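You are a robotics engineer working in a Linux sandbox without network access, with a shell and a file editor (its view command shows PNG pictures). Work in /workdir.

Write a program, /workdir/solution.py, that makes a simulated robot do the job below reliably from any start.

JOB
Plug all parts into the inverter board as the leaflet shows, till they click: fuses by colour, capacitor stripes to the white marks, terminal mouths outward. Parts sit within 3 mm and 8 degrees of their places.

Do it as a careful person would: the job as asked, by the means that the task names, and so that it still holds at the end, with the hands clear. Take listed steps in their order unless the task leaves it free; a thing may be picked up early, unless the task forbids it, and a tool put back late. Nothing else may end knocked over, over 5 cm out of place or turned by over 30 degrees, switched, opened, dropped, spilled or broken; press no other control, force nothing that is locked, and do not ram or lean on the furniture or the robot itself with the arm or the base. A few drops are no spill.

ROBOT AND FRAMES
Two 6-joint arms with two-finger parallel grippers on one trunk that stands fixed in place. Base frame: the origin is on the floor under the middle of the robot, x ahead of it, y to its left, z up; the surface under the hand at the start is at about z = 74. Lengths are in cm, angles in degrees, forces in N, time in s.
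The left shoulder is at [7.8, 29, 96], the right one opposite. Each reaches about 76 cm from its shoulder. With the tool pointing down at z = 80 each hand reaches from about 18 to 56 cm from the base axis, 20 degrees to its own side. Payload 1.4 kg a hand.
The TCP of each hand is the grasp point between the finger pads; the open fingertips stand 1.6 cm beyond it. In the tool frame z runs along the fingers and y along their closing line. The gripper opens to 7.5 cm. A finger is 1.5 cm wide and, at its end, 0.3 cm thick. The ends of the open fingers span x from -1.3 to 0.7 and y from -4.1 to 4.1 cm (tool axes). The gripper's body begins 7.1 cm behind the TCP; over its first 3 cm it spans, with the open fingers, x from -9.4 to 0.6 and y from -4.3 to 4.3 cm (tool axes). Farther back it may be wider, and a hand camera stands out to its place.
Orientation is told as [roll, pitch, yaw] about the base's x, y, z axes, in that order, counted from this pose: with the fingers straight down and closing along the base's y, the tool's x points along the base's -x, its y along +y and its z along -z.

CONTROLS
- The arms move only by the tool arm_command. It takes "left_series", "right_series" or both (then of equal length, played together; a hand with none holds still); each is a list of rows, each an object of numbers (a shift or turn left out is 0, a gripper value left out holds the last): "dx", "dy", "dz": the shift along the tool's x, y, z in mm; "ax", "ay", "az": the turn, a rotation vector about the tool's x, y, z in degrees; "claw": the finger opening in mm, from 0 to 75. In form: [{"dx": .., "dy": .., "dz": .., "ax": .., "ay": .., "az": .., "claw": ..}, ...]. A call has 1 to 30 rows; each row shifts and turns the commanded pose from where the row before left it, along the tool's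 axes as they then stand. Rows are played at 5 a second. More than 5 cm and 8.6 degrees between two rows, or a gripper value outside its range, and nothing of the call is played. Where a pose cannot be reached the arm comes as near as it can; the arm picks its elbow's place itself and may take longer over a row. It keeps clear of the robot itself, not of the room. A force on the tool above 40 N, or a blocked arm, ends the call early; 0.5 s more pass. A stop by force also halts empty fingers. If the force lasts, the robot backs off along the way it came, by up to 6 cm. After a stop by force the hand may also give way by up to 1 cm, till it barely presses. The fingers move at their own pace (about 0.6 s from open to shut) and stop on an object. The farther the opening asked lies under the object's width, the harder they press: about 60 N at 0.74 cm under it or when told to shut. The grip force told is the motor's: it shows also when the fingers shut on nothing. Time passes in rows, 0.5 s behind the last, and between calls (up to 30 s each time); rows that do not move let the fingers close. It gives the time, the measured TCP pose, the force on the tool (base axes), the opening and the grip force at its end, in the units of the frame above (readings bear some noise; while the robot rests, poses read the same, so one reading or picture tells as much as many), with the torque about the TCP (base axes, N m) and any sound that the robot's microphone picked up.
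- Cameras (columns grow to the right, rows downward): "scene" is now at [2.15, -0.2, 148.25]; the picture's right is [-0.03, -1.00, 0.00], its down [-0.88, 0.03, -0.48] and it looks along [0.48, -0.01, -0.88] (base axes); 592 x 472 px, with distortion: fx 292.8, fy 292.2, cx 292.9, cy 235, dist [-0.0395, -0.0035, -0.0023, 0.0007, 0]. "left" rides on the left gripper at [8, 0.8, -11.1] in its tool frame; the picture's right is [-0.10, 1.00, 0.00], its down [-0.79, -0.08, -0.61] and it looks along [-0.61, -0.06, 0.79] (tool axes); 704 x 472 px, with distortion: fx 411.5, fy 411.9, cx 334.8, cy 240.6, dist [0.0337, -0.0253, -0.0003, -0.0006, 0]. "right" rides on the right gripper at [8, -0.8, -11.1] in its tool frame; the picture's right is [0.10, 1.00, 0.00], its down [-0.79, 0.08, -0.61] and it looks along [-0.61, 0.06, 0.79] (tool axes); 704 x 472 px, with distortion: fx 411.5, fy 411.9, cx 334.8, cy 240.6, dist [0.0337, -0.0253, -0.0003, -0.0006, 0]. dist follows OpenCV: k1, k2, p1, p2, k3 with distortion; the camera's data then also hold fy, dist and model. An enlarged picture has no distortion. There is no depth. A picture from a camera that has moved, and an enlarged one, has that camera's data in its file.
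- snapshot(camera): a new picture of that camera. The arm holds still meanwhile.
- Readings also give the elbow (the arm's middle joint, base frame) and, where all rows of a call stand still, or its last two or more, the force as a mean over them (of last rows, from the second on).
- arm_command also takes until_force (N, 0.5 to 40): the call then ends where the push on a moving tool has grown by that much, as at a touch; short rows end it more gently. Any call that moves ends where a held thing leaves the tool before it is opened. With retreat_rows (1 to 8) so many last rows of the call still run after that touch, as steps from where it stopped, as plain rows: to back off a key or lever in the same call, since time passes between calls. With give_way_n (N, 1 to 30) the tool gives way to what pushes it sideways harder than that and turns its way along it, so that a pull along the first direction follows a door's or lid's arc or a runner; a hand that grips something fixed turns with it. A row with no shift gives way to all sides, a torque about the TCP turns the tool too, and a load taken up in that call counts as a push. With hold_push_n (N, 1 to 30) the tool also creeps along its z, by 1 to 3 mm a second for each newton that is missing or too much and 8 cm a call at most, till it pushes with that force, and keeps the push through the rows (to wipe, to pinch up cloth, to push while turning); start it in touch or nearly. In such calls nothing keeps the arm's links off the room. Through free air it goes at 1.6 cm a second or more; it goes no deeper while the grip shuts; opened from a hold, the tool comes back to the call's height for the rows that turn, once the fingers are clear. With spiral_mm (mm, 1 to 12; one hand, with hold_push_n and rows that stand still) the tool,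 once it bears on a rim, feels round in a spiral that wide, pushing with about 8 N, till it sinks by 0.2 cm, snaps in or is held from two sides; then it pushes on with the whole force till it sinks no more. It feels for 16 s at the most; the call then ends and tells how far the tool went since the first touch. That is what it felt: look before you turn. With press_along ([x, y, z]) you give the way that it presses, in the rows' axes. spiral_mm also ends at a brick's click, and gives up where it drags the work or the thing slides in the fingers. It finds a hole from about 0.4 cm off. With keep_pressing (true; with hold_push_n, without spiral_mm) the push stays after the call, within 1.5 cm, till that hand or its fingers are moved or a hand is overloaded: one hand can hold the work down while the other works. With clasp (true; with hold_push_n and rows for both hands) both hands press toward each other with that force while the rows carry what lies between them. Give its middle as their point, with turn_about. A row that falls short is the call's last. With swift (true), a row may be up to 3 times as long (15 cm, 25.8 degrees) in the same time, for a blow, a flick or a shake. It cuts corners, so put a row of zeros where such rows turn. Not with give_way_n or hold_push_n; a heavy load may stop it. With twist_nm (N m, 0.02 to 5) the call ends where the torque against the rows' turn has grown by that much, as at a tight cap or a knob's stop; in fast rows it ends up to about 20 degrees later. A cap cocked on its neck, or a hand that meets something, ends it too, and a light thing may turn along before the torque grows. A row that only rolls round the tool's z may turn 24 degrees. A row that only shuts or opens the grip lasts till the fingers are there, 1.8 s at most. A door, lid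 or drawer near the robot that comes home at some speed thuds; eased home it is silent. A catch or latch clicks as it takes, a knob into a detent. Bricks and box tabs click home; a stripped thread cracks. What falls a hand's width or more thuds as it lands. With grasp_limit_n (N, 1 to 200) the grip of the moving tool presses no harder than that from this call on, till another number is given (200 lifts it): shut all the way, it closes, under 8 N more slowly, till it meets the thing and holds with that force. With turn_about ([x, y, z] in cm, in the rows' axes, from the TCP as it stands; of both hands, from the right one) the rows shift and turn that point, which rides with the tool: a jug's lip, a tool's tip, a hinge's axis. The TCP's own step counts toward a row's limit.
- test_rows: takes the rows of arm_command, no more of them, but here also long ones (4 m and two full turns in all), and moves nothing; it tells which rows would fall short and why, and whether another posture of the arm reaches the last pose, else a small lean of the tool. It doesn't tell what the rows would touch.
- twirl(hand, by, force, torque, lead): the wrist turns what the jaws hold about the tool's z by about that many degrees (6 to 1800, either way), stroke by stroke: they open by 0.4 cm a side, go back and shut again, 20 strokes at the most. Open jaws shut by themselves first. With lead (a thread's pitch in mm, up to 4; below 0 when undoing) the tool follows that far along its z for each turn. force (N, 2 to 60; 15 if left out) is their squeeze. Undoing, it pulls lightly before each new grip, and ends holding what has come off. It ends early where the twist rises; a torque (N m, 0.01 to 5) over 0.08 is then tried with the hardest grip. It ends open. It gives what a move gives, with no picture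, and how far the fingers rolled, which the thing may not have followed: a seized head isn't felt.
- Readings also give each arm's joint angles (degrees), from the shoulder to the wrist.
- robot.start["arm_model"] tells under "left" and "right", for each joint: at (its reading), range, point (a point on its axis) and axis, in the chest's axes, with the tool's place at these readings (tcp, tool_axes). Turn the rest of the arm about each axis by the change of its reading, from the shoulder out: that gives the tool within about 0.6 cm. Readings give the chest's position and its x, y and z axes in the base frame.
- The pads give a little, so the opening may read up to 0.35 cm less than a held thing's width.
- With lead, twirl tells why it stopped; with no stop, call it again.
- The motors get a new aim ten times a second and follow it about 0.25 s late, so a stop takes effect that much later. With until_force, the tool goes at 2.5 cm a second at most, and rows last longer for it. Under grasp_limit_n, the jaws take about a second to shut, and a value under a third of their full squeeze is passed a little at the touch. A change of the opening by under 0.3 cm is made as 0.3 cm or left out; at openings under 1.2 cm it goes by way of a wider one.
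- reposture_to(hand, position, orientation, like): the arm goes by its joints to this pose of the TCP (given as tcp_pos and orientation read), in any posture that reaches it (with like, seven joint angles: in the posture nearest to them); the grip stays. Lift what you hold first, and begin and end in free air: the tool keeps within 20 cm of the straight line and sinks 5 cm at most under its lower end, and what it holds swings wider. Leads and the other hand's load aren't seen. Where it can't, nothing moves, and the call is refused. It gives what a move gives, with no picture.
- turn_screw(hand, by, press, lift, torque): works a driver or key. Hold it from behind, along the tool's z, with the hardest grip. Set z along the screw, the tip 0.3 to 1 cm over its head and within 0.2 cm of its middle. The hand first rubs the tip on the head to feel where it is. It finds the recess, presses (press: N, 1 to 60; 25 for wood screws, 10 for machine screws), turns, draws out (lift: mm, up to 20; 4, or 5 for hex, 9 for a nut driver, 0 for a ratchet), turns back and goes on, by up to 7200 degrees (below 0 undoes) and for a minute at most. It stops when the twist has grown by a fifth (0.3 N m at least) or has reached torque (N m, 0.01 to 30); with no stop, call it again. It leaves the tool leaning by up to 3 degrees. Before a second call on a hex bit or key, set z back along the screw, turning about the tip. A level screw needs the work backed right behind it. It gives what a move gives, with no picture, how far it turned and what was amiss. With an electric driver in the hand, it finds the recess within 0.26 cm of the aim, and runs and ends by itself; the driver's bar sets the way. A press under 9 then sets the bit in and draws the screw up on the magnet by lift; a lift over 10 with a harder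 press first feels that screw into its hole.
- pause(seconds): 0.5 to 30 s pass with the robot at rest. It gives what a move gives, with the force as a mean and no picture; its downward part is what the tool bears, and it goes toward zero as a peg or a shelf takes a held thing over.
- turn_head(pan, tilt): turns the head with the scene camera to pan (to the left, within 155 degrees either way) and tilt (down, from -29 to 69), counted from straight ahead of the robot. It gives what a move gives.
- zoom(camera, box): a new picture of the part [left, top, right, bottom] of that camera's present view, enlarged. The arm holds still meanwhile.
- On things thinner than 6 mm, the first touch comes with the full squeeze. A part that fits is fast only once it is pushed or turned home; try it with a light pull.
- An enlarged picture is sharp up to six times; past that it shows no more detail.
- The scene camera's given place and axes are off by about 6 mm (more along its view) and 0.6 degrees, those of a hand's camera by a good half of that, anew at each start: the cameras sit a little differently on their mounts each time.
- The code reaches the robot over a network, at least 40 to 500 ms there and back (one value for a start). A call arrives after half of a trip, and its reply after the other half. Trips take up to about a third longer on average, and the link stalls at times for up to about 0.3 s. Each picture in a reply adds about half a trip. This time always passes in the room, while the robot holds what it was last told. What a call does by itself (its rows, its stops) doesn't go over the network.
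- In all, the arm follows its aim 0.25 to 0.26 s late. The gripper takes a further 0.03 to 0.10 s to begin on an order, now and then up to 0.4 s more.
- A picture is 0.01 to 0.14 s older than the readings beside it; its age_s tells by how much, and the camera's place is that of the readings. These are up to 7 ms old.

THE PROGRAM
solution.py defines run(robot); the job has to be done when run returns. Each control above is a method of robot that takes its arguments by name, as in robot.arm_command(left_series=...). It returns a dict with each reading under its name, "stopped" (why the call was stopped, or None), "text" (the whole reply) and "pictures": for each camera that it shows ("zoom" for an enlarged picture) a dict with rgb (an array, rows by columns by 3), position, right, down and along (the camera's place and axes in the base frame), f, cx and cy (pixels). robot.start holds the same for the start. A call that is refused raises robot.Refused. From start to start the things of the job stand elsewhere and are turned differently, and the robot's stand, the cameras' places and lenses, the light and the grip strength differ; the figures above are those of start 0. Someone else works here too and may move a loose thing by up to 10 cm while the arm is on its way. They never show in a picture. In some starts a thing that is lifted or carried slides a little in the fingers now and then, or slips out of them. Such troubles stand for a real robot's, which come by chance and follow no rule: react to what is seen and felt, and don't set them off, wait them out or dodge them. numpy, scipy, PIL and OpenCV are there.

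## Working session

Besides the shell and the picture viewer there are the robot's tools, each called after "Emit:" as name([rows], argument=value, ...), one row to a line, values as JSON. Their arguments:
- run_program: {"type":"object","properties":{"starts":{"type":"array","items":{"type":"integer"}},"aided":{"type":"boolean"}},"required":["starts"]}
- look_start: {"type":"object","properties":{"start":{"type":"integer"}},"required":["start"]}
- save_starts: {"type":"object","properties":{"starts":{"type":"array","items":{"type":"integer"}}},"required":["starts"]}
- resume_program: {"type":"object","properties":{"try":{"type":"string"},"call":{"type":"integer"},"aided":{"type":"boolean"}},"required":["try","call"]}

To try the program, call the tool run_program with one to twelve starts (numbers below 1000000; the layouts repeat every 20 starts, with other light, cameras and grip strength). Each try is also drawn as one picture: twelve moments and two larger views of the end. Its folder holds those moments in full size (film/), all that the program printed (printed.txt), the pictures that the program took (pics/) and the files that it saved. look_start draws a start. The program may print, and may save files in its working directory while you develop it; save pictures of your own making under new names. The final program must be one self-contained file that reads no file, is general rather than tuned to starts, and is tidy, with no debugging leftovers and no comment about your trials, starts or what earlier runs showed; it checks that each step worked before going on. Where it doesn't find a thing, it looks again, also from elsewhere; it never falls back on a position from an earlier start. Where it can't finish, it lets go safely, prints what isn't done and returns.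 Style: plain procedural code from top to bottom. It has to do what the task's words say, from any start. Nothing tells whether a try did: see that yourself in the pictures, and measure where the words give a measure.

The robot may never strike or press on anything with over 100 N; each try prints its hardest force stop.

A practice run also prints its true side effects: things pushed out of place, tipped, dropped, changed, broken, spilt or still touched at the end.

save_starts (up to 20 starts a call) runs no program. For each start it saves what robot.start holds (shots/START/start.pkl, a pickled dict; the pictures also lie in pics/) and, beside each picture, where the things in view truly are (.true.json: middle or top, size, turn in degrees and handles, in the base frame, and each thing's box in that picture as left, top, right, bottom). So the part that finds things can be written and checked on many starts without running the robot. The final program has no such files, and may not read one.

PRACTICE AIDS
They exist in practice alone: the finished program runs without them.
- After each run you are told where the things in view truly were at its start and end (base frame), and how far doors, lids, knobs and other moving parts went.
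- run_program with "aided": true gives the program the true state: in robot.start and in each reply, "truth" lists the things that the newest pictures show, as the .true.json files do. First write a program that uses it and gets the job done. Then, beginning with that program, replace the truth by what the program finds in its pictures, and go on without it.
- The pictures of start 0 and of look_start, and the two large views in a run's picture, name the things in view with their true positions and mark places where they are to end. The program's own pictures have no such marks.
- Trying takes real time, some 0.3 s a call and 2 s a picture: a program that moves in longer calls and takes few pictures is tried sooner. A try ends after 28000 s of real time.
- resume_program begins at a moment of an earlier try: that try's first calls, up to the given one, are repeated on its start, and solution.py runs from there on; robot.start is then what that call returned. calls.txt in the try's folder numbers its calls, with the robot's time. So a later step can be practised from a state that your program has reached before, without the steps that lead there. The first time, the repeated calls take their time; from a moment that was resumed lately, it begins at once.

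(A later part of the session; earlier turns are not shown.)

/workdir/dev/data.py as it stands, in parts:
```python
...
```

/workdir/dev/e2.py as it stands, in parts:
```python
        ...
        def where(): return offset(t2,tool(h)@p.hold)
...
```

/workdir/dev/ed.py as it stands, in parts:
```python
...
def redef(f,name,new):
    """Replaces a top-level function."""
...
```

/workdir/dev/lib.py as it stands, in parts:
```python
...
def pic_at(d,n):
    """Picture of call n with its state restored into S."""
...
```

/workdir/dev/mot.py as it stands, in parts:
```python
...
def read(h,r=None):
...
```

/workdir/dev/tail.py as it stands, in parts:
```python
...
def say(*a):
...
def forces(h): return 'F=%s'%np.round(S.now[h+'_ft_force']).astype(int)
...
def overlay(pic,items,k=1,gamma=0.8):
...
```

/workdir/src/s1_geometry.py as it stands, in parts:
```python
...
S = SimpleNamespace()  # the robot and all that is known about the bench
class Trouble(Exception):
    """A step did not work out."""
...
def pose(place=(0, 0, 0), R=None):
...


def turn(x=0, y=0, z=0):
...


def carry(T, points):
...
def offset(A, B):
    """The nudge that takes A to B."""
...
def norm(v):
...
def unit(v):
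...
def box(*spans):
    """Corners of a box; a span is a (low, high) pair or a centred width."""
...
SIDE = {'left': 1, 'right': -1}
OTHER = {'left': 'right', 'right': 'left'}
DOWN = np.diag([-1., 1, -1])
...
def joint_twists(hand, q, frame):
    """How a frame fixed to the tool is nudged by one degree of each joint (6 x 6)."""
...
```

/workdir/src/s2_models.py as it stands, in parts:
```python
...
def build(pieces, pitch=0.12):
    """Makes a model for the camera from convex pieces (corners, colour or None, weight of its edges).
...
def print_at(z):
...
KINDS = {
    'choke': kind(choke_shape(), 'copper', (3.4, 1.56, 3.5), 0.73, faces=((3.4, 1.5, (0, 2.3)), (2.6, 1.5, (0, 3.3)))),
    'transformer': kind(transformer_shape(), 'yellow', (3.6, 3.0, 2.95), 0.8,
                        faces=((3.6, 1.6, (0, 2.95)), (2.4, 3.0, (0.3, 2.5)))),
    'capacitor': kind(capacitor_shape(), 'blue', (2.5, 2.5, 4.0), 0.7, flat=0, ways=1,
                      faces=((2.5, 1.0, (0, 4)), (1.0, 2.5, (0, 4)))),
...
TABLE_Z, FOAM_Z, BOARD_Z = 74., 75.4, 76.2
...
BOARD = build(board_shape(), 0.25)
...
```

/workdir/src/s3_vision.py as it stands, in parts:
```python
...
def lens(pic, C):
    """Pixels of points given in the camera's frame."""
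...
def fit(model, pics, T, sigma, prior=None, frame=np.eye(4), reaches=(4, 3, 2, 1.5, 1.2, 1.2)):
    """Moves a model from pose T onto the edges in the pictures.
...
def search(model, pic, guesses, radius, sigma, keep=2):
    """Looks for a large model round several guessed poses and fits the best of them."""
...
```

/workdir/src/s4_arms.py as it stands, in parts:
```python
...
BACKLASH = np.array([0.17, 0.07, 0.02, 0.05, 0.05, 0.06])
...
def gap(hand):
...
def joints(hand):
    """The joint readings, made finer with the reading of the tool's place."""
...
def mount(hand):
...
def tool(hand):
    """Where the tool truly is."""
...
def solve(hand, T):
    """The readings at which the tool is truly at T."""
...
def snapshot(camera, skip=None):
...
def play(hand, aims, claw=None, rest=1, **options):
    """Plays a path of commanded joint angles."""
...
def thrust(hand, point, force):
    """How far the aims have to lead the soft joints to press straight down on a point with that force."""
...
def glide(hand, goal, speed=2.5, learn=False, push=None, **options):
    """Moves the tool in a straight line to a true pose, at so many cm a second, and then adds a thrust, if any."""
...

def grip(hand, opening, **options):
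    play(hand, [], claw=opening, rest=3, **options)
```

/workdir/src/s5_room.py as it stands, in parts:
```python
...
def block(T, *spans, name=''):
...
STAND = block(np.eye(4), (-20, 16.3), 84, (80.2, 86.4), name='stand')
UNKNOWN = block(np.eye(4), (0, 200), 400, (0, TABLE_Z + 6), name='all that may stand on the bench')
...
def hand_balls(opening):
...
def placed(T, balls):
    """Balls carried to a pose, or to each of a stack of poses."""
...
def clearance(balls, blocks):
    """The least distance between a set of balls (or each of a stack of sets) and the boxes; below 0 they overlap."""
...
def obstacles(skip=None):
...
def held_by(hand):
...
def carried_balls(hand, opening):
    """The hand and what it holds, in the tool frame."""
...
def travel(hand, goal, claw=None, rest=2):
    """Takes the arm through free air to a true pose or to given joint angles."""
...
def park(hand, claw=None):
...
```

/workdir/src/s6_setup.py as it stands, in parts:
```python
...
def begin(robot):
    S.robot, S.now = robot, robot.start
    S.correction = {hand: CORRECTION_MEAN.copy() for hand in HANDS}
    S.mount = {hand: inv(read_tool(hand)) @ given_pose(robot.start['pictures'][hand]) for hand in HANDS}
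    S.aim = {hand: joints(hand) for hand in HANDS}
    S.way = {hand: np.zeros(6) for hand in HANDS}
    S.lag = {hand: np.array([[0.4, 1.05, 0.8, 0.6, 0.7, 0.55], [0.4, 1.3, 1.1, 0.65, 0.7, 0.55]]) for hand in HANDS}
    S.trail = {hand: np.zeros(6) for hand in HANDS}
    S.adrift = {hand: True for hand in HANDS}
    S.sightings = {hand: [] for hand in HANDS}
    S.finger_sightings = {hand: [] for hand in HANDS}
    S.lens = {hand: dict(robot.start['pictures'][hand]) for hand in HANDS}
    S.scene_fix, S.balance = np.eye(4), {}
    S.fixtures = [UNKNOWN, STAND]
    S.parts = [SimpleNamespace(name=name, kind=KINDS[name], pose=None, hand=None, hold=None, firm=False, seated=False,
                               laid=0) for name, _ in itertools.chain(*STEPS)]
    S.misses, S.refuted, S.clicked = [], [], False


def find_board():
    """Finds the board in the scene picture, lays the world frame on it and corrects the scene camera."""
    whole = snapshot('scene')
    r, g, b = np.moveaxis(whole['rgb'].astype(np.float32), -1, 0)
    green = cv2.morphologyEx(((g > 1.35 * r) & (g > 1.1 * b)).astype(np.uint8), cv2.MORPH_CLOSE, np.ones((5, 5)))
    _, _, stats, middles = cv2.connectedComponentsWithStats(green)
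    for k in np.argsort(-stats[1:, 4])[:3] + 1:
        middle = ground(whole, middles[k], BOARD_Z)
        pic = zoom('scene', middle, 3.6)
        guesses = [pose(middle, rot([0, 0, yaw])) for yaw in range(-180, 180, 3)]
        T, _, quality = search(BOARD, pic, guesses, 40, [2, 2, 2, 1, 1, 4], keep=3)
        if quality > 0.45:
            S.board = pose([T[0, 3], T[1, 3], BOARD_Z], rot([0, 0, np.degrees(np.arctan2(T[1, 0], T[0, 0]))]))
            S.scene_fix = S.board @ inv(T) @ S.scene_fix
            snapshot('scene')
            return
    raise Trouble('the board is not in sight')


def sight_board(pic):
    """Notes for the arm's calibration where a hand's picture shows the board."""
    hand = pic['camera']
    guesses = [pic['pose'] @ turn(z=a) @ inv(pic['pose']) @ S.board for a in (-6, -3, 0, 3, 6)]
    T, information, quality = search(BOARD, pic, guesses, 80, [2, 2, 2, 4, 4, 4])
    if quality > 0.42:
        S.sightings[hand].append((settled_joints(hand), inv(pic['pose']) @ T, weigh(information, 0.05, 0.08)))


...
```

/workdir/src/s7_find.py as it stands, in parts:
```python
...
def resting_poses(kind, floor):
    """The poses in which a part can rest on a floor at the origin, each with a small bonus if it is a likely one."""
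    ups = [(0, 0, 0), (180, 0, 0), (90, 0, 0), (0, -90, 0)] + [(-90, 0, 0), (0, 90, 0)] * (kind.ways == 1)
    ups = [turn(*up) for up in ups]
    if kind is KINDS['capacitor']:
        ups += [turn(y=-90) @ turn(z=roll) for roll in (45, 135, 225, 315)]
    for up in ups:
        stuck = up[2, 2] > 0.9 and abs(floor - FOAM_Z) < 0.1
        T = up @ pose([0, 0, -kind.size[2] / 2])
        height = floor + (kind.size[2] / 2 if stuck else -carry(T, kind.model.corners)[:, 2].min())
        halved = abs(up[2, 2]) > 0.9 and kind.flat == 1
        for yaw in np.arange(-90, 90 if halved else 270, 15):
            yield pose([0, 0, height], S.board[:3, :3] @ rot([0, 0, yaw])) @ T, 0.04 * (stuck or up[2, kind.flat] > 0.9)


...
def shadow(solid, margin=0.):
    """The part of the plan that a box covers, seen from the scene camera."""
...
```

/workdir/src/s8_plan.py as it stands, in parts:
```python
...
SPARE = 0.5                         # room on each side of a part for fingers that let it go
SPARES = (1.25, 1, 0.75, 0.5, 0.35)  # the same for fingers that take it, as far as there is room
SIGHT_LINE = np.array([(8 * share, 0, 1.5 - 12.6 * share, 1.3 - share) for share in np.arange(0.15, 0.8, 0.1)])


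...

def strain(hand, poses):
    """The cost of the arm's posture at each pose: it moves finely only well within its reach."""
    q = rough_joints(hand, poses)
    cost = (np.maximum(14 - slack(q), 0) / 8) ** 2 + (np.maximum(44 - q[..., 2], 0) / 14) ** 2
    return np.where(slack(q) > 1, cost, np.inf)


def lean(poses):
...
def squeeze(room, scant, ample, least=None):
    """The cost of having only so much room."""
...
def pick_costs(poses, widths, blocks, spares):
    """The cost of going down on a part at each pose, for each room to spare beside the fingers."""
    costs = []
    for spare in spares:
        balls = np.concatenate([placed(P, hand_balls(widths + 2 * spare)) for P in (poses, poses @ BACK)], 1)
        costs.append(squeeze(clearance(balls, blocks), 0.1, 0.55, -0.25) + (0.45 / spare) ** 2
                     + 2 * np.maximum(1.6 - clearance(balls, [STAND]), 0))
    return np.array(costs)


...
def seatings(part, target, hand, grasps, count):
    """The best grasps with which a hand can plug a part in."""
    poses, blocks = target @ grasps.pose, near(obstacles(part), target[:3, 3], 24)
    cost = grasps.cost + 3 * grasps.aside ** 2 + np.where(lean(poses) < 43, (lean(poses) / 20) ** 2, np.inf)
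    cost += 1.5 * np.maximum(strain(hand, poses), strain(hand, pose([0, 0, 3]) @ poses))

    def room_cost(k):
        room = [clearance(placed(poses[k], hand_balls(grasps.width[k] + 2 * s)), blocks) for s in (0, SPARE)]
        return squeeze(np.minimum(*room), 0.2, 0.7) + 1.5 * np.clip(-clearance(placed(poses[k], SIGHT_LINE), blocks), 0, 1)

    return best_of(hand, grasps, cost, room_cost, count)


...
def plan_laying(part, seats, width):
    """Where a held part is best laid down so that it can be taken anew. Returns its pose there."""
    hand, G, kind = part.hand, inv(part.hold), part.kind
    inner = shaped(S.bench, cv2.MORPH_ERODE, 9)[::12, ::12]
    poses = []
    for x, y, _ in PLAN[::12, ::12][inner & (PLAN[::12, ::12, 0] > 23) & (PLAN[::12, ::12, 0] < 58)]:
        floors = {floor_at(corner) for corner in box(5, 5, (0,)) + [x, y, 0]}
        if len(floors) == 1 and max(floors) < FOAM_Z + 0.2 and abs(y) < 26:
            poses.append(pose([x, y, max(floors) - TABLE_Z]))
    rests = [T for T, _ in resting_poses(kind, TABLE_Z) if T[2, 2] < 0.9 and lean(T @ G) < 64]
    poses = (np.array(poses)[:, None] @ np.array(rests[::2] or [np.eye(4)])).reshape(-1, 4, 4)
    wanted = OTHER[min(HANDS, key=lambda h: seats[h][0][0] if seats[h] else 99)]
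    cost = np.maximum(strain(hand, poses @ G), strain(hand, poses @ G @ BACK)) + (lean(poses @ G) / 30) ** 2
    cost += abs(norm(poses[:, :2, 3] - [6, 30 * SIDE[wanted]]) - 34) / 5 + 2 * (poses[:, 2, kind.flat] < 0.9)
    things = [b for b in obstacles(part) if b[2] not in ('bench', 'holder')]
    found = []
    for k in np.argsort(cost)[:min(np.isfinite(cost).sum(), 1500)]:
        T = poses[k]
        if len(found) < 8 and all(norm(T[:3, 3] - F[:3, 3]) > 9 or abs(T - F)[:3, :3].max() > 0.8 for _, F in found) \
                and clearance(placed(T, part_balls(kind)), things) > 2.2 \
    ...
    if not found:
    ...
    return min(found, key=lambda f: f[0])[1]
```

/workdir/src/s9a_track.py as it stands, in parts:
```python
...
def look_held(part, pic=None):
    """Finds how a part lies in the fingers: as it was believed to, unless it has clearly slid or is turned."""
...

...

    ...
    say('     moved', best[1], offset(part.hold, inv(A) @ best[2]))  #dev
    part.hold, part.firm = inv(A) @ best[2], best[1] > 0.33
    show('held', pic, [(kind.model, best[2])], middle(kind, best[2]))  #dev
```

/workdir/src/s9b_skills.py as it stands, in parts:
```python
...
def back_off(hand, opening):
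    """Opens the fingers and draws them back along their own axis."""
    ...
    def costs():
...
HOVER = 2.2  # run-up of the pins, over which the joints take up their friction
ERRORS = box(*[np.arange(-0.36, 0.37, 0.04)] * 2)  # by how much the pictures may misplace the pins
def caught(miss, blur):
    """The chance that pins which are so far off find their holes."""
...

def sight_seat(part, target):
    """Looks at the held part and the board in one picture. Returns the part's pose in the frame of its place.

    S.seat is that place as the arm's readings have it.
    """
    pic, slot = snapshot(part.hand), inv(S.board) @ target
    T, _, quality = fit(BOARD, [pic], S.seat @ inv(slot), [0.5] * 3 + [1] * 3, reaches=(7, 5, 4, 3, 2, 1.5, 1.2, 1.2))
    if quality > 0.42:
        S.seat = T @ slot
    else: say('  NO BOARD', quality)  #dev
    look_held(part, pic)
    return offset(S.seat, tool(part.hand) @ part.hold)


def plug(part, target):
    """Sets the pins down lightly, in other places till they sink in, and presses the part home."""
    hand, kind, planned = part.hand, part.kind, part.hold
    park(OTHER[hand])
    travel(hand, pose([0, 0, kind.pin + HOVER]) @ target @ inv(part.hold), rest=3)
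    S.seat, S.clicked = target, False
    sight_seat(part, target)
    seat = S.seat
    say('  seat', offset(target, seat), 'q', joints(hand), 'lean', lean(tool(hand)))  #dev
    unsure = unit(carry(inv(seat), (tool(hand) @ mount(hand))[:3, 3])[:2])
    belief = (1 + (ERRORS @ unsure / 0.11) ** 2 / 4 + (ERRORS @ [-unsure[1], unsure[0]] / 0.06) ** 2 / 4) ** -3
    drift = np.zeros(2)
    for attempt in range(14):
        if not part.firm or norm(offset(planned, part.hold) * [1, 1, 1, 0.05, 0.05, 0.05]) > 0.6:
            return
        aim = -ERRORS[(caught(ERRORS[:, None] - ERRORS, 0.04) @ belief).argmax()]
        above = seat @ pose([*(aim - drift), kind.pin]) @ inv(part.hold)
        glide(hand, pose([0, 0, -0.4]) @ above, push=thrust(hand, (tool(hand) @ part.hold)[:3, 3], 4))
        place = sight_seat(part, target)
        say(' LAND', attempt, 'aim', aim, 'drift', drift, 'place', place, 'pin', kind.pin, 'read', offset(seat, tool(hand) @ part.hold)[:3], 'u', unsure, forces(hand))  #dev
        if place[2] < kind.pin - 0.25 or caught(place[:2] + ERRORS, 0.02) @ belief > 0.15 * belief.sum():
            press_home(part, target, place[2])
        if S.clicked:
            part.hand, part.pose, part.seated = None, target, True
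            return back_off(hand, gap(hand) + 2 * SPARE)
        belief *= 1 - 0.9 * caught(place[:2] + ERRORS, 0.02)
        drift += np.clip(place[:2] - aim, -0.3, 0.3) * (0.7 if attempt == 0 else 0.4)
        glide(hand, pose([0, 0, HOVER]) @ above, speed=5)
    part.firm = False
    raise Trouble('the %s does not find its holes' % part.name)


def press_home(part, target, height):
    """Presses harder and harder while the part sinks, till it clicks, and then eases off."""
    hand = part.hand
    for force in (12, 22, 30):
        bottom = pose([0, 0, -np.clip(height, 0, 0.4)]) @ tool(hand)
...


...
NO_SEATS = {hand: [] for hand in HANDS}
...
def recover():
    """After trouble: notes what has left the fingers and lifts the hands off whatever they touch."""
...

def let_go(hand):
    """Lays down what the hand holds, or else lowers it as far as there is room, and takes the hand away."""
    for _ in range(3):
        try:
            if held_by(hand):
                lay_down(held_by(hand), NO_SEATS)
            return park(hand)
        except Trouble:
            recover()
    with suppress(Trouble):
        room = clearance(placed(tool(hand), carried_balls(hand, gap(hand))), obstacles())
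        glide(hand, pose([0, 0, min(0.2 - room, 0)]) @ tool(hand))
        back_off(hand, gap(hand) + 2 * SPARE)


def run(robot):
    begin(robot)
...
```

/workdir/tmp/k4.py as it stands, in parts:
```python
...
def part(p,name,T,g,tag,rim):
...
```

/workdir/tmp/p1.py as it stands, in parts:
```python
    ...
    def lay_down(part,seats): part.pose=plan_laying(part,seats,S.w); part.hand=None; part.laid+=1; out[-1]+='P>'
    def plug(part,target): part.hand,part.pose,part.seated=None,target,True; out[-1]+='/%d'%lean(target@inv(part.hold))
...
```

```bash
cd /workdir; export OMP_NUM_THREADS=1; grep -n STAND src/*; cat > tmp/a10.py <<'EOF'
exec(open('/workdir/dev/lib.py').read())
EDGE=build([(box((0,16.3),70,(86.39,86.4)),None,1)],.5); EDGE.edges=EDGE.edges[EDGE.edges[:,0]>16.2]
for d in sorted(glob.glob('runs/01[67]_*')):
    ps=sorted(glob.glob(d+'/p[0-9]*.pkl'))
    for f in ps[2:8]:
        t=pickle.load(open(f,'rb'))
        if t[0]['camera']=='scene' and 'dist' in t[0]: break
    p=pic_at(d,int(os.path.basename(f)[1:-4])); p['hiders']=[]
    T,_,q=fit(EDGE,[p],np.eye(4),[1,.01,.01,.01,.01,1],reaches=(6,5,4,3,2,1.5))
    B=S.board[:3,3]; print(d,'%.2f'%((B[0]-37.5+2.5)%5-2.5),offset(np.eye(4),T),q)
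cv2.imwrite('tmp/m.png',overlay(p,[(EDGE,T)],2))
EOF
python3 tmp/a10.py
```

```text
src/s5_room.py:11:STAND = block(np.eye(4), (-20, 16.3), 84, (80.2, 86.4), name='stand')
src/s5_room.py:155:    if clearance(placed(np.array(poses), hand_balls(7.5)), [STAND]).min() > 3:
src/s6_setup.py:18:    S.fixtures = [UNKNOWN, STAND]
src/s7_find.py:169:    S.fixtures = [block(np.eye(4), (0, 200), 400, (0, TABLE_Z), name='bench'), STAND,
src/s7_find.py:206:    thing *= S.bench & ~S.taken & ~(shadow(STAND, 0.5) if pics[0]['camera'] == 'scene' else S.taken)
src/s8_plan.py:110:                     + 2 * np.maximum(1.6 - clearance(balls, [STAND]), 0))
src/s8_plan.py:250:                and clearance(placed(T @ G, hand_balls(7.5)), [STAND]) > 1.8 \
runs/016_start13 -0.16 [-0.19  0.   -0.   -0.   -0.    0.46] 0.6605516300222811
runs/016_start6 -0.94 [-0.99 -0.   -0.   -0.   -0.    0.21] 0.7353088956276714
runs/016_start7 -0.53 [-0.56 -0.   -0.   -0.   -0.    0.08] 0.6414211120874018
runs/016_start9 -0.28 [ 0.35  0.    0.    0.    0.   -0.57] 0.7904056637525169
runs/017_start14 0.97 [ 0.96 -0.    0.    0.    0.   -0.01] 0.6951813880813231
runs/017_start3 0.81 [ 0.68  0.    0.    0.    0.   -0.21] 0.6060473569720491
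runs/017_start6 -0.94 [-0.99 -0.   -0.   -0.   -0.    0.22] 0.7370047663097578
runs/017_start8 0.44 [ 0.36  0.    0.   -0.    0.    0.75] 0.6352637218370577
```

View /workdir/tmp/m.png

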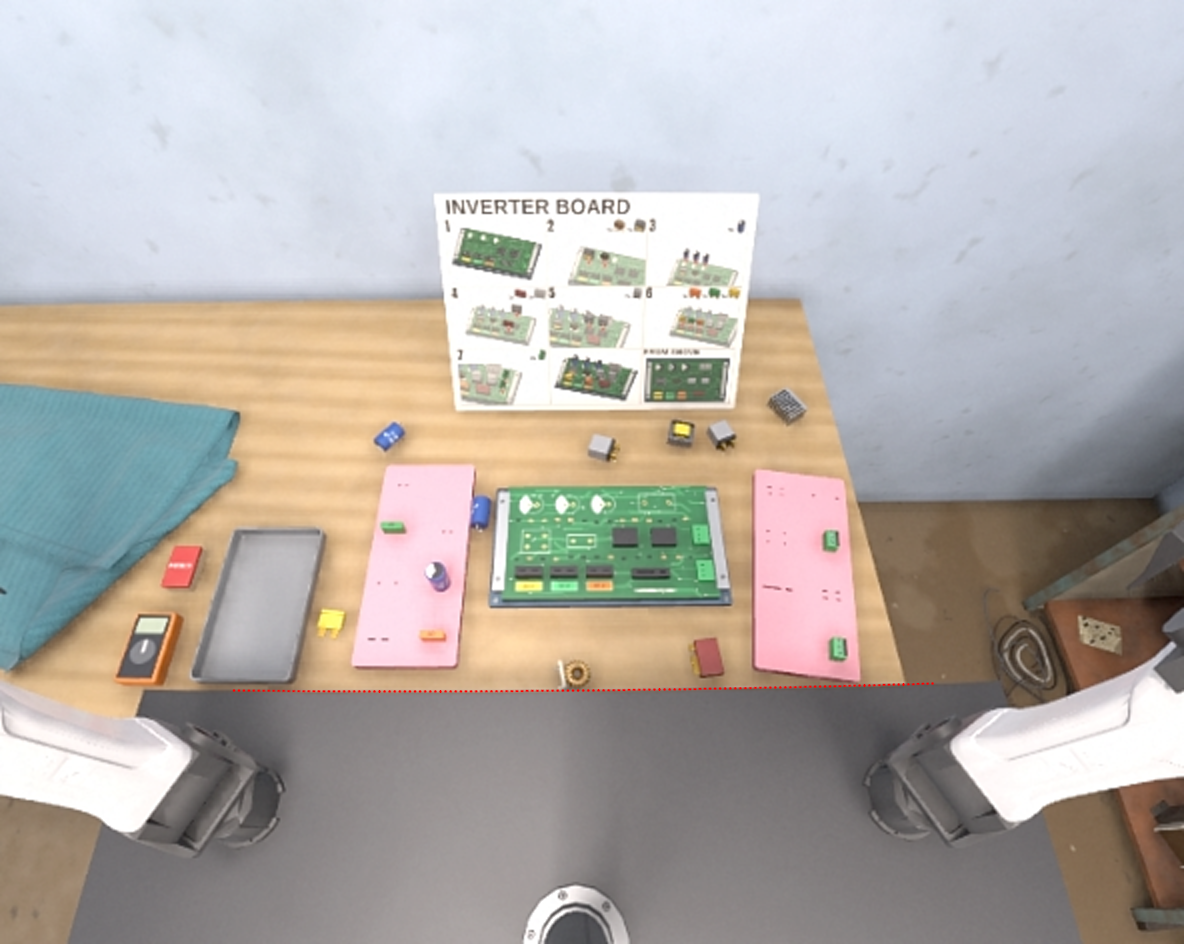

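```bash
cd /workdir; cat > tmp/e4.py <<'EOF'
import sys; sys.path.insert(0,'/workdir/dev'); from ed import *
# the stand
sub('s5',"""STAND = block(np.eye(4), (-20, 16.3), 84, (80.2, 86.4), name='stand')
""","""STAND = ((-20, 16.4), 84, (80.2, 86.4))  # the robot's stand reaches over the bench
""")
sub('s5',"[STAND]","[S.stand]")
sub('s6',"""    S.fixtures = [UNKNOWN, STAND]
""","""    S.stand = block(np.eye(4), *STAND, name='stand')
    S.fixtures = [UNKNOWN, S.stand]
""")
sub('s6',"""def sight_board(pic):""",'''def find_stand():
    """Places the robot's stand in the world frame by its front edge."""
    edge = build([(box(STAND[0], 70, print_at(STAND[2][1])), None, 1)], 0.5)
    edge.edges = edge.edges[edge.edges[:, 0] > STAND[0][1] - 0.1]
    T, _, quality = fit(edge, [dict(S.lens['scene'], hiders=[])], np.eye(4), [1, 0.01, 0.01, 0.01, 0.01, 1],
                        reaches=(6, 5, 4, 3, 2, 1.5))
    say('  stand', offset(np.eye(4), T), quality)  #dev
    if quality > 0.35:
        S.stand = block(T, *STAND, name='stand')


def sight_board(pic):''')
sub('s6',"[[0.4, 1.05, 0.8, 0.6, 0.7, 0.55], [0.4, 1.3, 1.1, 0.65, 0.7, 0.55]]","[[0.4, 1.1, 0.8, 0.55, 0.7, 0.55], [0.4, 1.5, 1.1, 0.6, 0.7, 0.55]]")
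sub('s7',"name='bench'), STAND,","name='bench'), S.stand,")
sub('s7',"shadow(STAND, 0.5)","shadow(S.stand, 0.5)")
sub('s9b',"""    find_board()
""","""    find_board()
    find_stand()
""")
sub('s8',"""        costs.append(squeeze(clearance(balls, blocks), 0.1, 0.55, -0.25) + (0.45 / spare) ** 2
                     + 2 * np.maximum(1.6 - clearance(balls, [STAND]), 0))
    return np.array(costs)""","""        costs.append(squeeze(clearance(balls, blocks), 0.1, 0.55, -0.25) + (0.45 / spare) ** 2
                     + 2 * np.maximum(1.6 - clearance(balls, [S.stand]), 0))
    return np.array(costs) + 3 * np.clip(-clearance(placed(poses, VIEW_CONE), [S.stand]), 0, 1.5)""")
sub('s8',"hand_balls(7.5)), [STAND])","hand_balls(7.5)), [S.stand])")
sub('s8',"""SIGHT_LINE = np.array([(8 * share, 0, 1.5 - 12.6 * share, 1.3 - share) for share in np.arange(0.15, 0.8, 0.1)])
""","""
# Balls along the camera's view: of a held part, and of a resting part from where the approach begins.
SIGHT_LINE = np.array([(8 * share, 0, 1.5 - 12.6 * share, 1.3 - share) for share in np.arange(0.15, 0.8, 0.1)])
VIEW_CONE = np.array([(8 * share, 0, 1 - 15.7 * share, 2.6 * (1 - share)) for share in np.arange(0.2, 0.9, 0.07)])
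""")
sub('s7',"0.04 * (stuck or up[2, kind.flat] > 0.9)","0.04 if likely else -0.06")
sub('s7',"""        halved = abs""","""        likely = stuck or up[2, kind.flat] > 0.9 or kind is KINDS['capacitor'] and abs(up[2, 2]) < 0.1
        halved = abs""")
sub('s7',"each with a small bonus if it is a likely one","each with a bonus for how likely it is")
# seating
sub('s8',"""    cost = grasps.cost + 3 * grasps.aside ** 2 + np.where(lean(poses) < 43, (lean(poses) / 20) ** 2, np.inf)
    cost += 1.5 * np.maximum(strain(hand, poses), strain(hand, pose([0, 0, 3]) @ poses))
""","""    cost = grasps.cost + 3 * grasps.aside ** 2 + np.where(lean(poses) < 43, (lean(poses) / 22) ** 2, np.inf)
    cost += 1.5 * np.maximum(strain(hand, poses, 53), strain(hand, pose([0, 0, 3]) @ poses))
""")
sub('s8',"def strain(hand, poses):","def strain(hand, poses, elbow=44):")
sub('s8',"np.maximum(44 - q[..., 2], 0)","np.maximum(elbow - q[..., 2], 0)")
# laying
sub('s8',"""    rests = [T for T, _ in resting_poses(kind, TABLE_Z) if T[2, 2] < 0.9 and lean(T @ G) < 64]
    poses = (np.array(poses)[:, None] @ np.array(rests[::2] or [np.eye(4)])).reshape(-1, 4, 4)
""","""    rests = np.array([T @ turn(z=180 * way) for way in range(kind.ways) for T, _ in resting_poses(kind, TABLE_Z)])
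    poses = (np.array(poses)[:, None] @ rests[lean(rests @ G) < 64][::2]).reshape(-1, 4, 4)
""")
sub('s8',"""+ 2 * (poses[:, 2, kind.flat] < 0.9)
""","""+ 2 * (abs(poses[:, 2, kind.flat]) < 0.9)
    cost += 6 * (poses[:, 2, 2] > 0.9)
""")
sub('s9a',"best[1] > 0.33","best[1] > 0.25")
sub('s4',"""def grip(hand, opening, **options):""",'''def set_down(hand, tip, point):
    """Lowers a point of the tool frame on to a point just below it and lets it bear there lightly.

    The wrist steers, in small steps, while the other joints rest in their friction. Then the shoulder alone goes down.
    """
    shoulder_lag = max(S.trail[hand][1], S.lag[hand][0, 1])
    for steps_left in range(9, -1, -1):
        q, T, step = joints(hand), tool(hand) @ pose(tip), np.zeros(6)
        J = T[:3, :3] @ joint_twists(hand, q, pose(tip))[:3]
        step[[1, 3, 4]] = np.linalg.solve(J[:, [1, 3, 4]], point - T[:3, 3])
        aim = q + (S.lag[hand][0] - S.lag[hand][1]) / 2
        if norm(J[:2, 3:] @ step[3:]) < 0.11 - 0.006 * steps_left or not steps_left:
            break
        way = np.sign(step) * (abs(step) > 0.09) * [0, 0, 0, 1, 1, 0]
        lead = way * (np.where(way > 0, *S.lag[hand]) + BACKLASH * (1 - way * S.way[hand]))
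        aim = np.where(way == 0, aim, q + step + lead)
        play(hand, [(S.aim[hand] + aim) / 2, aim])
    say('   steered', 9 - steps_left, norm(J[:2, 3:] @ step[3:]), 'q3', q[2])  #dev
    down, push = (q + step + shoulder_lag + 0.6 - aim) * np.eye(6)[1], thrust(hand, point, 4)
    play(hand, [aim + down * share for share in (0.5, 0.7, 0.85, 1, 1)] + [aim + down + push * share for share in (0.5, 1)])


def grip(hand, opening, **options):''')
redef('s9b','sight_seat','''def sight_seat(part, target):
    """Looks at the held part and the board in one picture. Returns the part's pose in the frame of its place.

    S.seat is that place as the arm's readings have it.
    """
    pic, slot = snapshot(part.hand), inv(S.board) @ target
    T, _, quality = fit(BOARD, [pic], S.seat @ inv(slot), [0.5] * 3 + [1] * 3, reaches=(7, 5, 4, 3, 2, 1.5, 1.2, 1.2))
    if quality < 0.5:
        say('  weak board', quality)  #dev
        T, _, quality = max((T, _, quality), search(BOARD, pic, [S.board], 32, [0.7] * 3 + [2] * 3), key=lambda f: f[2])
    if quality > 0.38:
        S.seat = T @ slot
    else: say('  NO BOARD', quality)  #dev
    look_held(part, pic)
    return offset(S.seat, tool(part.hand) @ part.hold)
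''')
redef('s9b','plug','''def plug(part, target):
    """Sets the pins down where the picture shows their holes, or else close by, and presses the part home."""
    hand, kind, planned = part.hand, part.kind, part.hold
    park(OTHER[hand])
    travel(hand, pose([0, 0, kind.pin + HOVER]) @ target @ inv(part.hold), rest=3)
    S.seat, S.clicked = target, False
    unsure = unit(carry(inv(target), (tool(hand) @ mount(hand))[:3, 3])[:2])
    belief = (1 + (ERRORS @ unsure / 0.11) ** 2 / 4 + (ERRORS @ [-unsure[1], unsure[0]] / 0.06) ** 2 / 4) ** -3
    for attempt in range(16):
        aim = -ERRORS[(caught(ERRORS[:, None] - ERRORS, 0.04) @ belief).argmax()]
        glide(hand, S.seat @ pose([*aim, kind.pin + 0.7]) @ inv(part.hold), learn=True)
        place = sight_seat(part, target)
        say(' ABOVE', attempt, 'aim', aim, 'place', place, 'seat', offset(target, S.seat), 'lean', lean(tool(hand)), 'u', unsure)  #dev
        if not part.firm or norm(offset(planned, part.hold) * [1, 1, 1, 0.05, 0.05, 0.05]) > 0.6:
            return
        if norm(place[:2] - aim) < 0.7 and place[2] > kind.pin + 0.15 and norm(place[3:]) < 3:
            set_down(hand, carry(part.hold, [0, 0, -kind.pin]), carry(S.seat, [*aim, 0]))
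            place = offset(S.seat, tool(hand) @ part.hold)
            say(' LAND', 'place', place, 'pin', kind.pin, forces(hand))  #dev
            chances = caught(place[:2] + ERRORS, 0.02)
            if place[2] < kind.pin - 0.25 or chances @ belief > 0.1 * belief.sum():
                press_home(part, target, place[2], 12 if attempt < 4 else 20)
            belief *= 1 - 0.85 * chances
        if S.clicked:
            part.hand, part.pose, part.seated = None, target, True
            return back_off(hand, gap(hand) + 2 * SPARE)
        glide(hand, S.seat @ pose([*aim, kind.pin + HOVER]) @ inv(part.hold), speed=5)
    part.firm = False
    raise Trouble('the %s does not find its holes' % part.name)
''')
sub('s9b',"def press_home(part, target, height):","def press_home(part, target, height, first):")
sub('s9b',"for force in (12, 22, 30):","for force in (first, 22, 30):")
redef('s9b','let_go','''def let_go(hand):
    """Lays down what the hand holds, or else lowers it over the bench as far as there is room, and takes the hand away."""
    for _ in range(3):
        try:
            if held_by(hand):
                lay_down(held_by(hand), NO_SEATS)
            return park(hand)
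        except Trouble:
            recover()
    with suppress(Trouble):
        if held_by(hand):
            travel(hand, pose([30, 8 * SIDE[hand], 88], DOWN))
            room = clearance(placed(tool(hand), carried_balls(hand, gap(hand))), obstacles())
            glide(hand, pose([0, 0, min(0.2 - room, 0)]) @ tool(hand))
            back_off(hand, gap(hand) + 2 * SPARE)
''')
EOF
python3 tmp/e4.py; grep -n "STAND" src/* | cut -c1-120; cat tmp/p1.py | head -40
```

```text
src/s5_room.py:11:STAND = ((-20, 16.4), 84, (80.2, 86.4))  # the robot's stand reaches over the bench
src/s6_setup.py:18:    S.stand = block(np.eye(4), *STAND, name='stand')
src/s6_setup.py:46:    edge = build([(box(STAND[0], 70, print_at(STAND[2][1])), None, 1)], 0.5)
src/s6_setup.py:47:    edge.edges = edge.edges[edge.edges[:, 0] > STAND[0][1] - 0.1]
src/s6_setup.py:52:        S.stand = block(T, *STAND, name='stand')
exec(open('/workdir/dev/lib.py').read())
import time
def mock(s):
    t=shot_truth(s); H=[q for q in t if q['name']=='parts holder']
    S.correction={h:CORRECTION_MEAN.copy() for h in HANDS}; S.misses=[]
    p=loadpic(glob.glob('/workdir/shots/%d/pics/*scene.png'%s)[0]); p['pose']=given_pose(p); p['hiders']=[]
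    r,g,b=np.moveaxis(p['rgb'].astype(float),-1,0); green=cv2.morphologyEx(((g>1.35*r)&(g>1.1*b)).astype(np.uint8),cv2.MORPH_CLOSE,np.ones((5,5)))
    _,_,st,mid=cv2.connectedComponentsWithStats(green); c=ground(p,mid[1+st[1:,4].argmax()],BOARD_Z)
    cand=[pose([x,y,BOARD_Z],rot([0,0,-90])) for x in(37.5,42.5,47.5) for y in(-9.5,-4.5,.5,5.5)]
    S.board=max(cand,key=lambda T:edge_scores(BOARD,p,T,shift_grid(5,1),1).max()-norm(T[:3,3]-c)*.005)
    S.fixtures = [block(np.eye(4), (0, 200), 400, (0, TABLE_Z), name='bench'), STAND, block(S.board, 30.4, 17.8, (-2.2, -0.9), name='base'), block(S.board, 27, 16, (-2.2, 0), name='board')]
    S.fixtures += [block(S.board @ pose([x, 0, 0]), 1.5, 14, (-1, 0.3), name='clamp') for x in (-13.95, 13.95)]
    S.fixtures += [block(S.board @ pose([x, y, 0]), *SOCKETS[name.split()[-1]], (0, z), name='socket') for name, (x, y, z) in itertools.chain(*STEPS) if z]
    for q in H: S.fixtures.append(block(pose(q['centre'],rot([0,0,q['yaw']])),12.4,28,1.4,name='holder'))
    bx,by=S.board[:2,3]
    S.fixtures.append(block(pose([bx+22,by,74])@turn(y=10),(0,14),36,(0,29),name='leaflet'))
    S.fixtures.append(block(pose([bx-8,by+43.5,74]),20,12,(0,2.4),name='thing'))
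    S.bench=covered(box((bx-21,90),(-41,70),(0,)))
    S.parts=[SimpleNamespace(name=n,kind=KINDS[n],pose=T,hand=None,hold=None,seated=False,firm=True,laid=0) for n,T in named(t)]
def dry(s):
    mock(s); out=[]; t0=time.time(); G_=globals()
    def pick(part,take): part.hand,part.hold=take[1],inv(take[2]); out[-1]+=take[1][0]+'%d'%lean(part.pose@take[2]); S.w=take[3]
    def hand_over(part,seat,where): part.hand,part.hold=seat[1],inv(seat[2]); out[-1]+='H'; S.w=seat[3]
    def lay_down(part,seats): part.pose=plan_laying(part,seats,S.w); part.hand=None; part.laid+=1; out[-1]+='P>'
    def plug(part,target): part.hand,part.pose,part.seated=None,target,True; out[-1]+='/%d'%lean(target@inv(part.hold))
    G_.update(pick=pick,hand_over=hand_over,lay_down=lay_down,plug=plug,say=lambda *a:0,gap=lambda h:S.w-.08)
    for name,slot in itertools.chain(*STEPS):
        target=S.board@pose(slot); ps=[p for p in S.parts if p.name==name and not p.seated]
        if not ps: continue
        seats=all_seatings(ps[0],target); out.append(name[:4]+':'); where=[p.pose[:2,3].round() for p in ps]
        try:
            for n in range(9):
                part=held_by('left') or held_by('right')
                pass_on(part,target,seats) if part else fetch(name,seats)
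                if any(p.seated and p.pose is target for p in S.parts): break
            else: raise Trouble('loop')
        except Trouble as e:
            out[-1]+='FAIL(%s %s)'%(e,where); p=ps[0]; p.hand,p.pose,p.seated=None,target,True; S.parts=[q for q in S.parts if q.pose is not None]
    print(s,S.board[:2,3],'%.0fs'%(time.time()-t0),' '.join(out),flush=True)
if __name__=='__main__':
```

```bash
cd /workdir; ls; wc src/*.py; cat tmp/p1.py; cat build.py; cat dev/f1.py; cat dev/tail.py
```

```text
build.py
dev
mont.py
pics
runs
shots
solution.py
src
start0
tmp
   149    763   5028 src/s1_geometry.py
   224   1533  11023 src/s2_models.py
   197   1381   9067 src/s3_vision.py
   281   1613  11995 src/s4_arms.py
   187   1158   8336 src/s5_room.py
   110    634   5146 src/s6_setup.py
   218   1554  11804 src/s7_find.py
   259   2109  14748 src/s8_plan.py
   183   1120   8616 src/s9a_track.py
   346   1926  15624 src/s9b_skills.py
  2154  13791 101387 total
exec(open('/workdir/dev/lib.py').read())
import time
def mock(s):
    t=shot_truth(s); H=[q for q in t if q['name']=='parts holder']
    S.correction={h:CORRECTION_MEAN.copy() for h in HANDS}; S.misses=[]
    p=loadpic(glob.glob('/workdir/shots/%d/pics/*scene.png'%s)[0]); p['pose']=given_pose(p); p['hiders']=[]
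    r,g,b=np.moveaxis(p['rgb'].astype(float),-1,0); green=cv2.morphologyEx(((g>1.35*r)&(g>1.1*b)).astype(np.uint8),cv2.MORPH_CLOSE,np.ones((5,5)))
    _,_,st,mid=cv2.connectedComponentsWithStats(green); c=ground(p,mid[1+st[1:,4].argmax()],BOARD_Z)
    cand=[pose([x,y,BOARD_Z],rot([0,0,-90])) for x in(37.5,42.5,47.5) for y in(-9.5,-4.5,.5,5.5)]
    S.board=max(cand,key=lambda T:edge_scores(BOARD,p,T,shift_grid(5,1),1).max()-norm(T[:3,3]-c)*.005)
    S.fixtures = [block(np.eye(4), (0, 200), 400, (0, TABLE_Z), name='bench'), STAND, block(S.board, 30.4, 17.8, (-2.2, -0.9), name='base'), block(S.board, 27, 16, (-2.2, 0), name='board')]
    S.fixtures += [block(S.board @ pose([x, 0, 0]), 1.5, 14, (-1, 0.3), name='clamp') for x in (-13.95, 13.95)]
    S.fixtures += [block(S.board @ pose([x, y, 0]), *SOCKETS[name.split()[-1]], (0, z), name='socket') for name, (x, y, z) in itertools.chain(*STEPS) if z]
    for q in H: S.fixtures.append(block(pose(q['centre'],rot([0,0,q['yaw']])),12.4,28,1.4,name='holder'))
    bx,by=S.board[:2,3]
    S.fixtures.append(block(pose([bx+22,by,74])@turn(y=10),(0,14),36,(0,29),name='leaflet'))
    S.fixtures.append(block(pose([bx-8,by+43.5,74]),20,12,(0,2.4),name='thing'))
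    S.bench=covered(box((bx-21,90),(-41,70),(0,)))
    S.parts=[SimpleNamespace(name=n,kind=KINDS[n],pose=T,hand=None,hold=None,seated=False,firm=True,laid=0) for n,T in named(t)]
def dry(s):
    mock(s); out=[]; t0=time.time(); G_=globals()
    def pick(part,take): part.hand,part.hold=take[1],inv(take[2]); out[-1]+=take[1][0]+'%d'%lean(part.pose@take[2]); S.w=take[3]
    def hand_over(part,seat,where): part.hand,part.hold=seat[1],inv(seat[2]); out[-1]+='H'; S.w=seat[3]
    def lay_down(part,seats): part.pose=plan_laying(part,seats,S.w); part.hand=None; part.laid+=1; out[-1]+='P>'
    def plug(part,target): part.hand,part.pose,part.seated=None,target,True; out[-1]+='/%d'%lean(target@inv(part.hold))
    G_.update(pick=pick,hand_over=hand_over,lay_down=lay_down,plug=plug,say=lambda *a:0,gap=lambda h:S.w-.08)
    for name,slot in itertools.chain(*STEPS):
        target=S.board@pose(slot); ps=[p for p in S.parts if p.name==name and not p.seated]
        if not ps: continue
        seats=all_seatings(ps[0],target); out.append(name[:4]+':'); where=[p.pose[:2,3].round() for p in ps]
        try:
            for n in range(9):
                part=held_by('left') or held_by('right')
                pass_on(part,target,seats) if part else fetch(name,seats)
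                if any(p.seated and p.pose is target for p in S.parts): break
            else: raise Trouble('loop')
        except Trouble as e:
            out[-1]+='FAIL(%s %s)'%(e,where); p=ps[0]; p.hand,p.pose,p.seated=None,target,True; S.parts=[q for q in S.parts if q.pose is not None]
    print(s,S.board[:2,3],'%.0fs'%(time.time()-t0),' '.join(out),flush=True)
if __name__=='__main__':
    for s in map(int,sys.argv[1:]): dry(s)
import sys,glob,re
src=''.join(open(f).read() for f in sorted(glob.glob('/workdir/src/s*.py')))
if len(sys.argv)==1: src=''.join(l for l in src.splitlines(True) if not l.rstrip().endswith('#dev'))
for f in sys.argv[1:]: src+=open(f).read()
open('/workdir/solution.py','w').write(src); compile(src,'solution.py','exec')
class Enough(Exception): pass
_run=run
def run(robot):
    t0=time.time(); _fill=fill; _recover=recover; _check=checkpoint; fails=[]; st={}
    def counted():
        _recover(); st['n']+=1
    def check():
        _check()
        if st['n']>=5 or S.now['clock']>st['t']+520: raise Enough
    def limited(name,target):
        if len(fails)>2 or S.now['clock']>3200 or any(t is target for t in fails): return
        st.update(n=0,t=S.now['clock'])
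        with suppress(Enough): _fill(name,target)
        say('=====',name,filled(target),'took %.0f'%(S.now['clock']-st['t']),'real %.0f'%(time.time()-t0))
        if not filled(target): fails.append(target)
    globals().update(fill=limited,recover=counted,checkpoint=check)
    try: _run(robot)
    except Exception: say(traceback.format_exc())


# ======== dev only
import pickle, time, builtins, traceback, os
np.set_printoptions(precision=2,suppress=True,linewidth=250)
LOG=[]; _call=call
def fmt(x):
    if isinstance(x,(float,np.floating)): return '%.2f'%x
    if isinstance(x,np.ndarray) and x.ndim==1: return '['+' '.join(('%.2f' if abs(v)<10 else '%.0f')%v for v in x).replace('-0.','-.').replace(' 0.',' .')+']'
    return x
def say(*a):
    with open('out.txt','a') as f: builtins.print('[%d %.0fs]'%(len(LOG),S.now['clock']),*map(fmt,a),file=f)
def forces(h): return 'F=%s'%np.round(S.now[h+'_ft_force']).astype(int)
def yaw_of(T): return round(np.degrees(np.arctan2(*T[1::-1,0 if abs(T[2,0])<.7 else 2])))
def call(name,**k):
    r=_call(name,**k); LOG.append(name)
    if r.get('truth'): S.truth=r['truth']
    s=[l for l in r['text'].split('\n') if not l.startswith(('left_','right_','clock','chest','head pan','stops so far')) and l.strip() and 'joints allow' not in l]
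    if name in('snapshot','zoom'): s=[l for l in s if 'heard' in l]
    if s: say('  text:',' | '.join(s)[:400])
    if name in('arm_command','reposture_to'):
        with open('moves.pkl','ab') as f: pickle.dump((len(LOG),{h:(joints(h),S.aim[h],gap(h),S.now[h+'_ft_force']) for h in HANDS},r['stopped']),f)
    return r
_dress=dress
def dress(pic,camera,skip):
    p=_dress(pic,camera,skip)
    d={k:v for k,v in p.items() if k not in('rgb','like','bare','log','hiders') and type(k)==str}
    pickle.dump((d,{h:(tool(h),gap(h)) for h in HANDS},[(q.name,q.pose,q.hand,q.hold,q.seated) for q in S.parts],getattr(S,'board',None),getattr(S,'truth',None),dict(S.balance),list(S.fixtures)),open('p%04d.pkl'%len(LOG),'wb'))
    return p
def checkpoint():
    d={k:v for k,v in vars(S).items() if k not in('robot','now','lens','parts')}
    d['parts']=[{k:v for k,v in vars(q).items() if k!='kind'} for q in S.parts]
    d['lens']={c:{k:(v[:,:,:0] if k=='rgb' else v) for k,v in p.items() if k not in('like','bare','log') and type(k)==str} for c,p in S.lens.items()}
    d['bench'],d['taken']=np.packbits(S.bench),np.packbits(S.taken); d['clock']=S.now['clock']
    pickle.dump(d,open('c%04d.pkl'%len(LOG),'wb'))
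def restore(f):
    d=pickle.load(open(f,'rb')); vars(S).update(d)
    S.parts=[SimpleNamespace(kind=KINDS[q['name']],**q) for q in d['parts']]
    S.bench,S.taken=(np.unpackbits(d[k]).reshape(380,600)>0 for k in('bench','taken'))
def overlay(pic,items,k=1,gamma=0.8):
    im=cv2.resize((255*(pic['rgb'][:,:,::-1]/255.)**gamma).astype(np.uint8),None,fx=k,fy=k,interpolation=cv2.INTER_CUBIC)
    for model,T in items:
        E=seen_edges(model,pic,T)
        for u,v in (pixel(pic,carry(T,E[:,:3]))+.5)*k-.5: cv2.circle(im,(int(u*16),int(v*16)),10,(0,0,255),-1,cv2.LINE_AA,4)
    return im
def crop(pic,items,point,k=2,size=400):
    im=overlay(pic,items,k); u,v=np.clip(pixel(pic,point)*k-size/2,0,np.array(im.shape[1::-1])-size).astype(int)
    return im[v:v+size,u:u+size]
def show(tag,pic,items,point): cv2.imwrite('o%04d_%s.jpg'%(len(LOG),tag.replace(' ','_')),crop(pic,items,point))
TN={'smoothing capacitor':'capacitor','changeover relay':'relay','blade fuse':'yellow fuse','driver module':'driver','terminal plug':'terminal','heat sink':'heat sink','drive transformer':'transformer','ring choke':'choke'}
def truth_pose(q):
    k=KINDS[TN[q['name']]]; R=rot([0,0,q['yaw']])
    if q['tilt']>40: R=R@(rot([0,-q['tilt'],0]) if k.flat==0 else rot([q['tilt'],0,0]))
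    return pose(q['centre'],R)@pose([0,0,-(k.size[2]-k.pin)/2])
```

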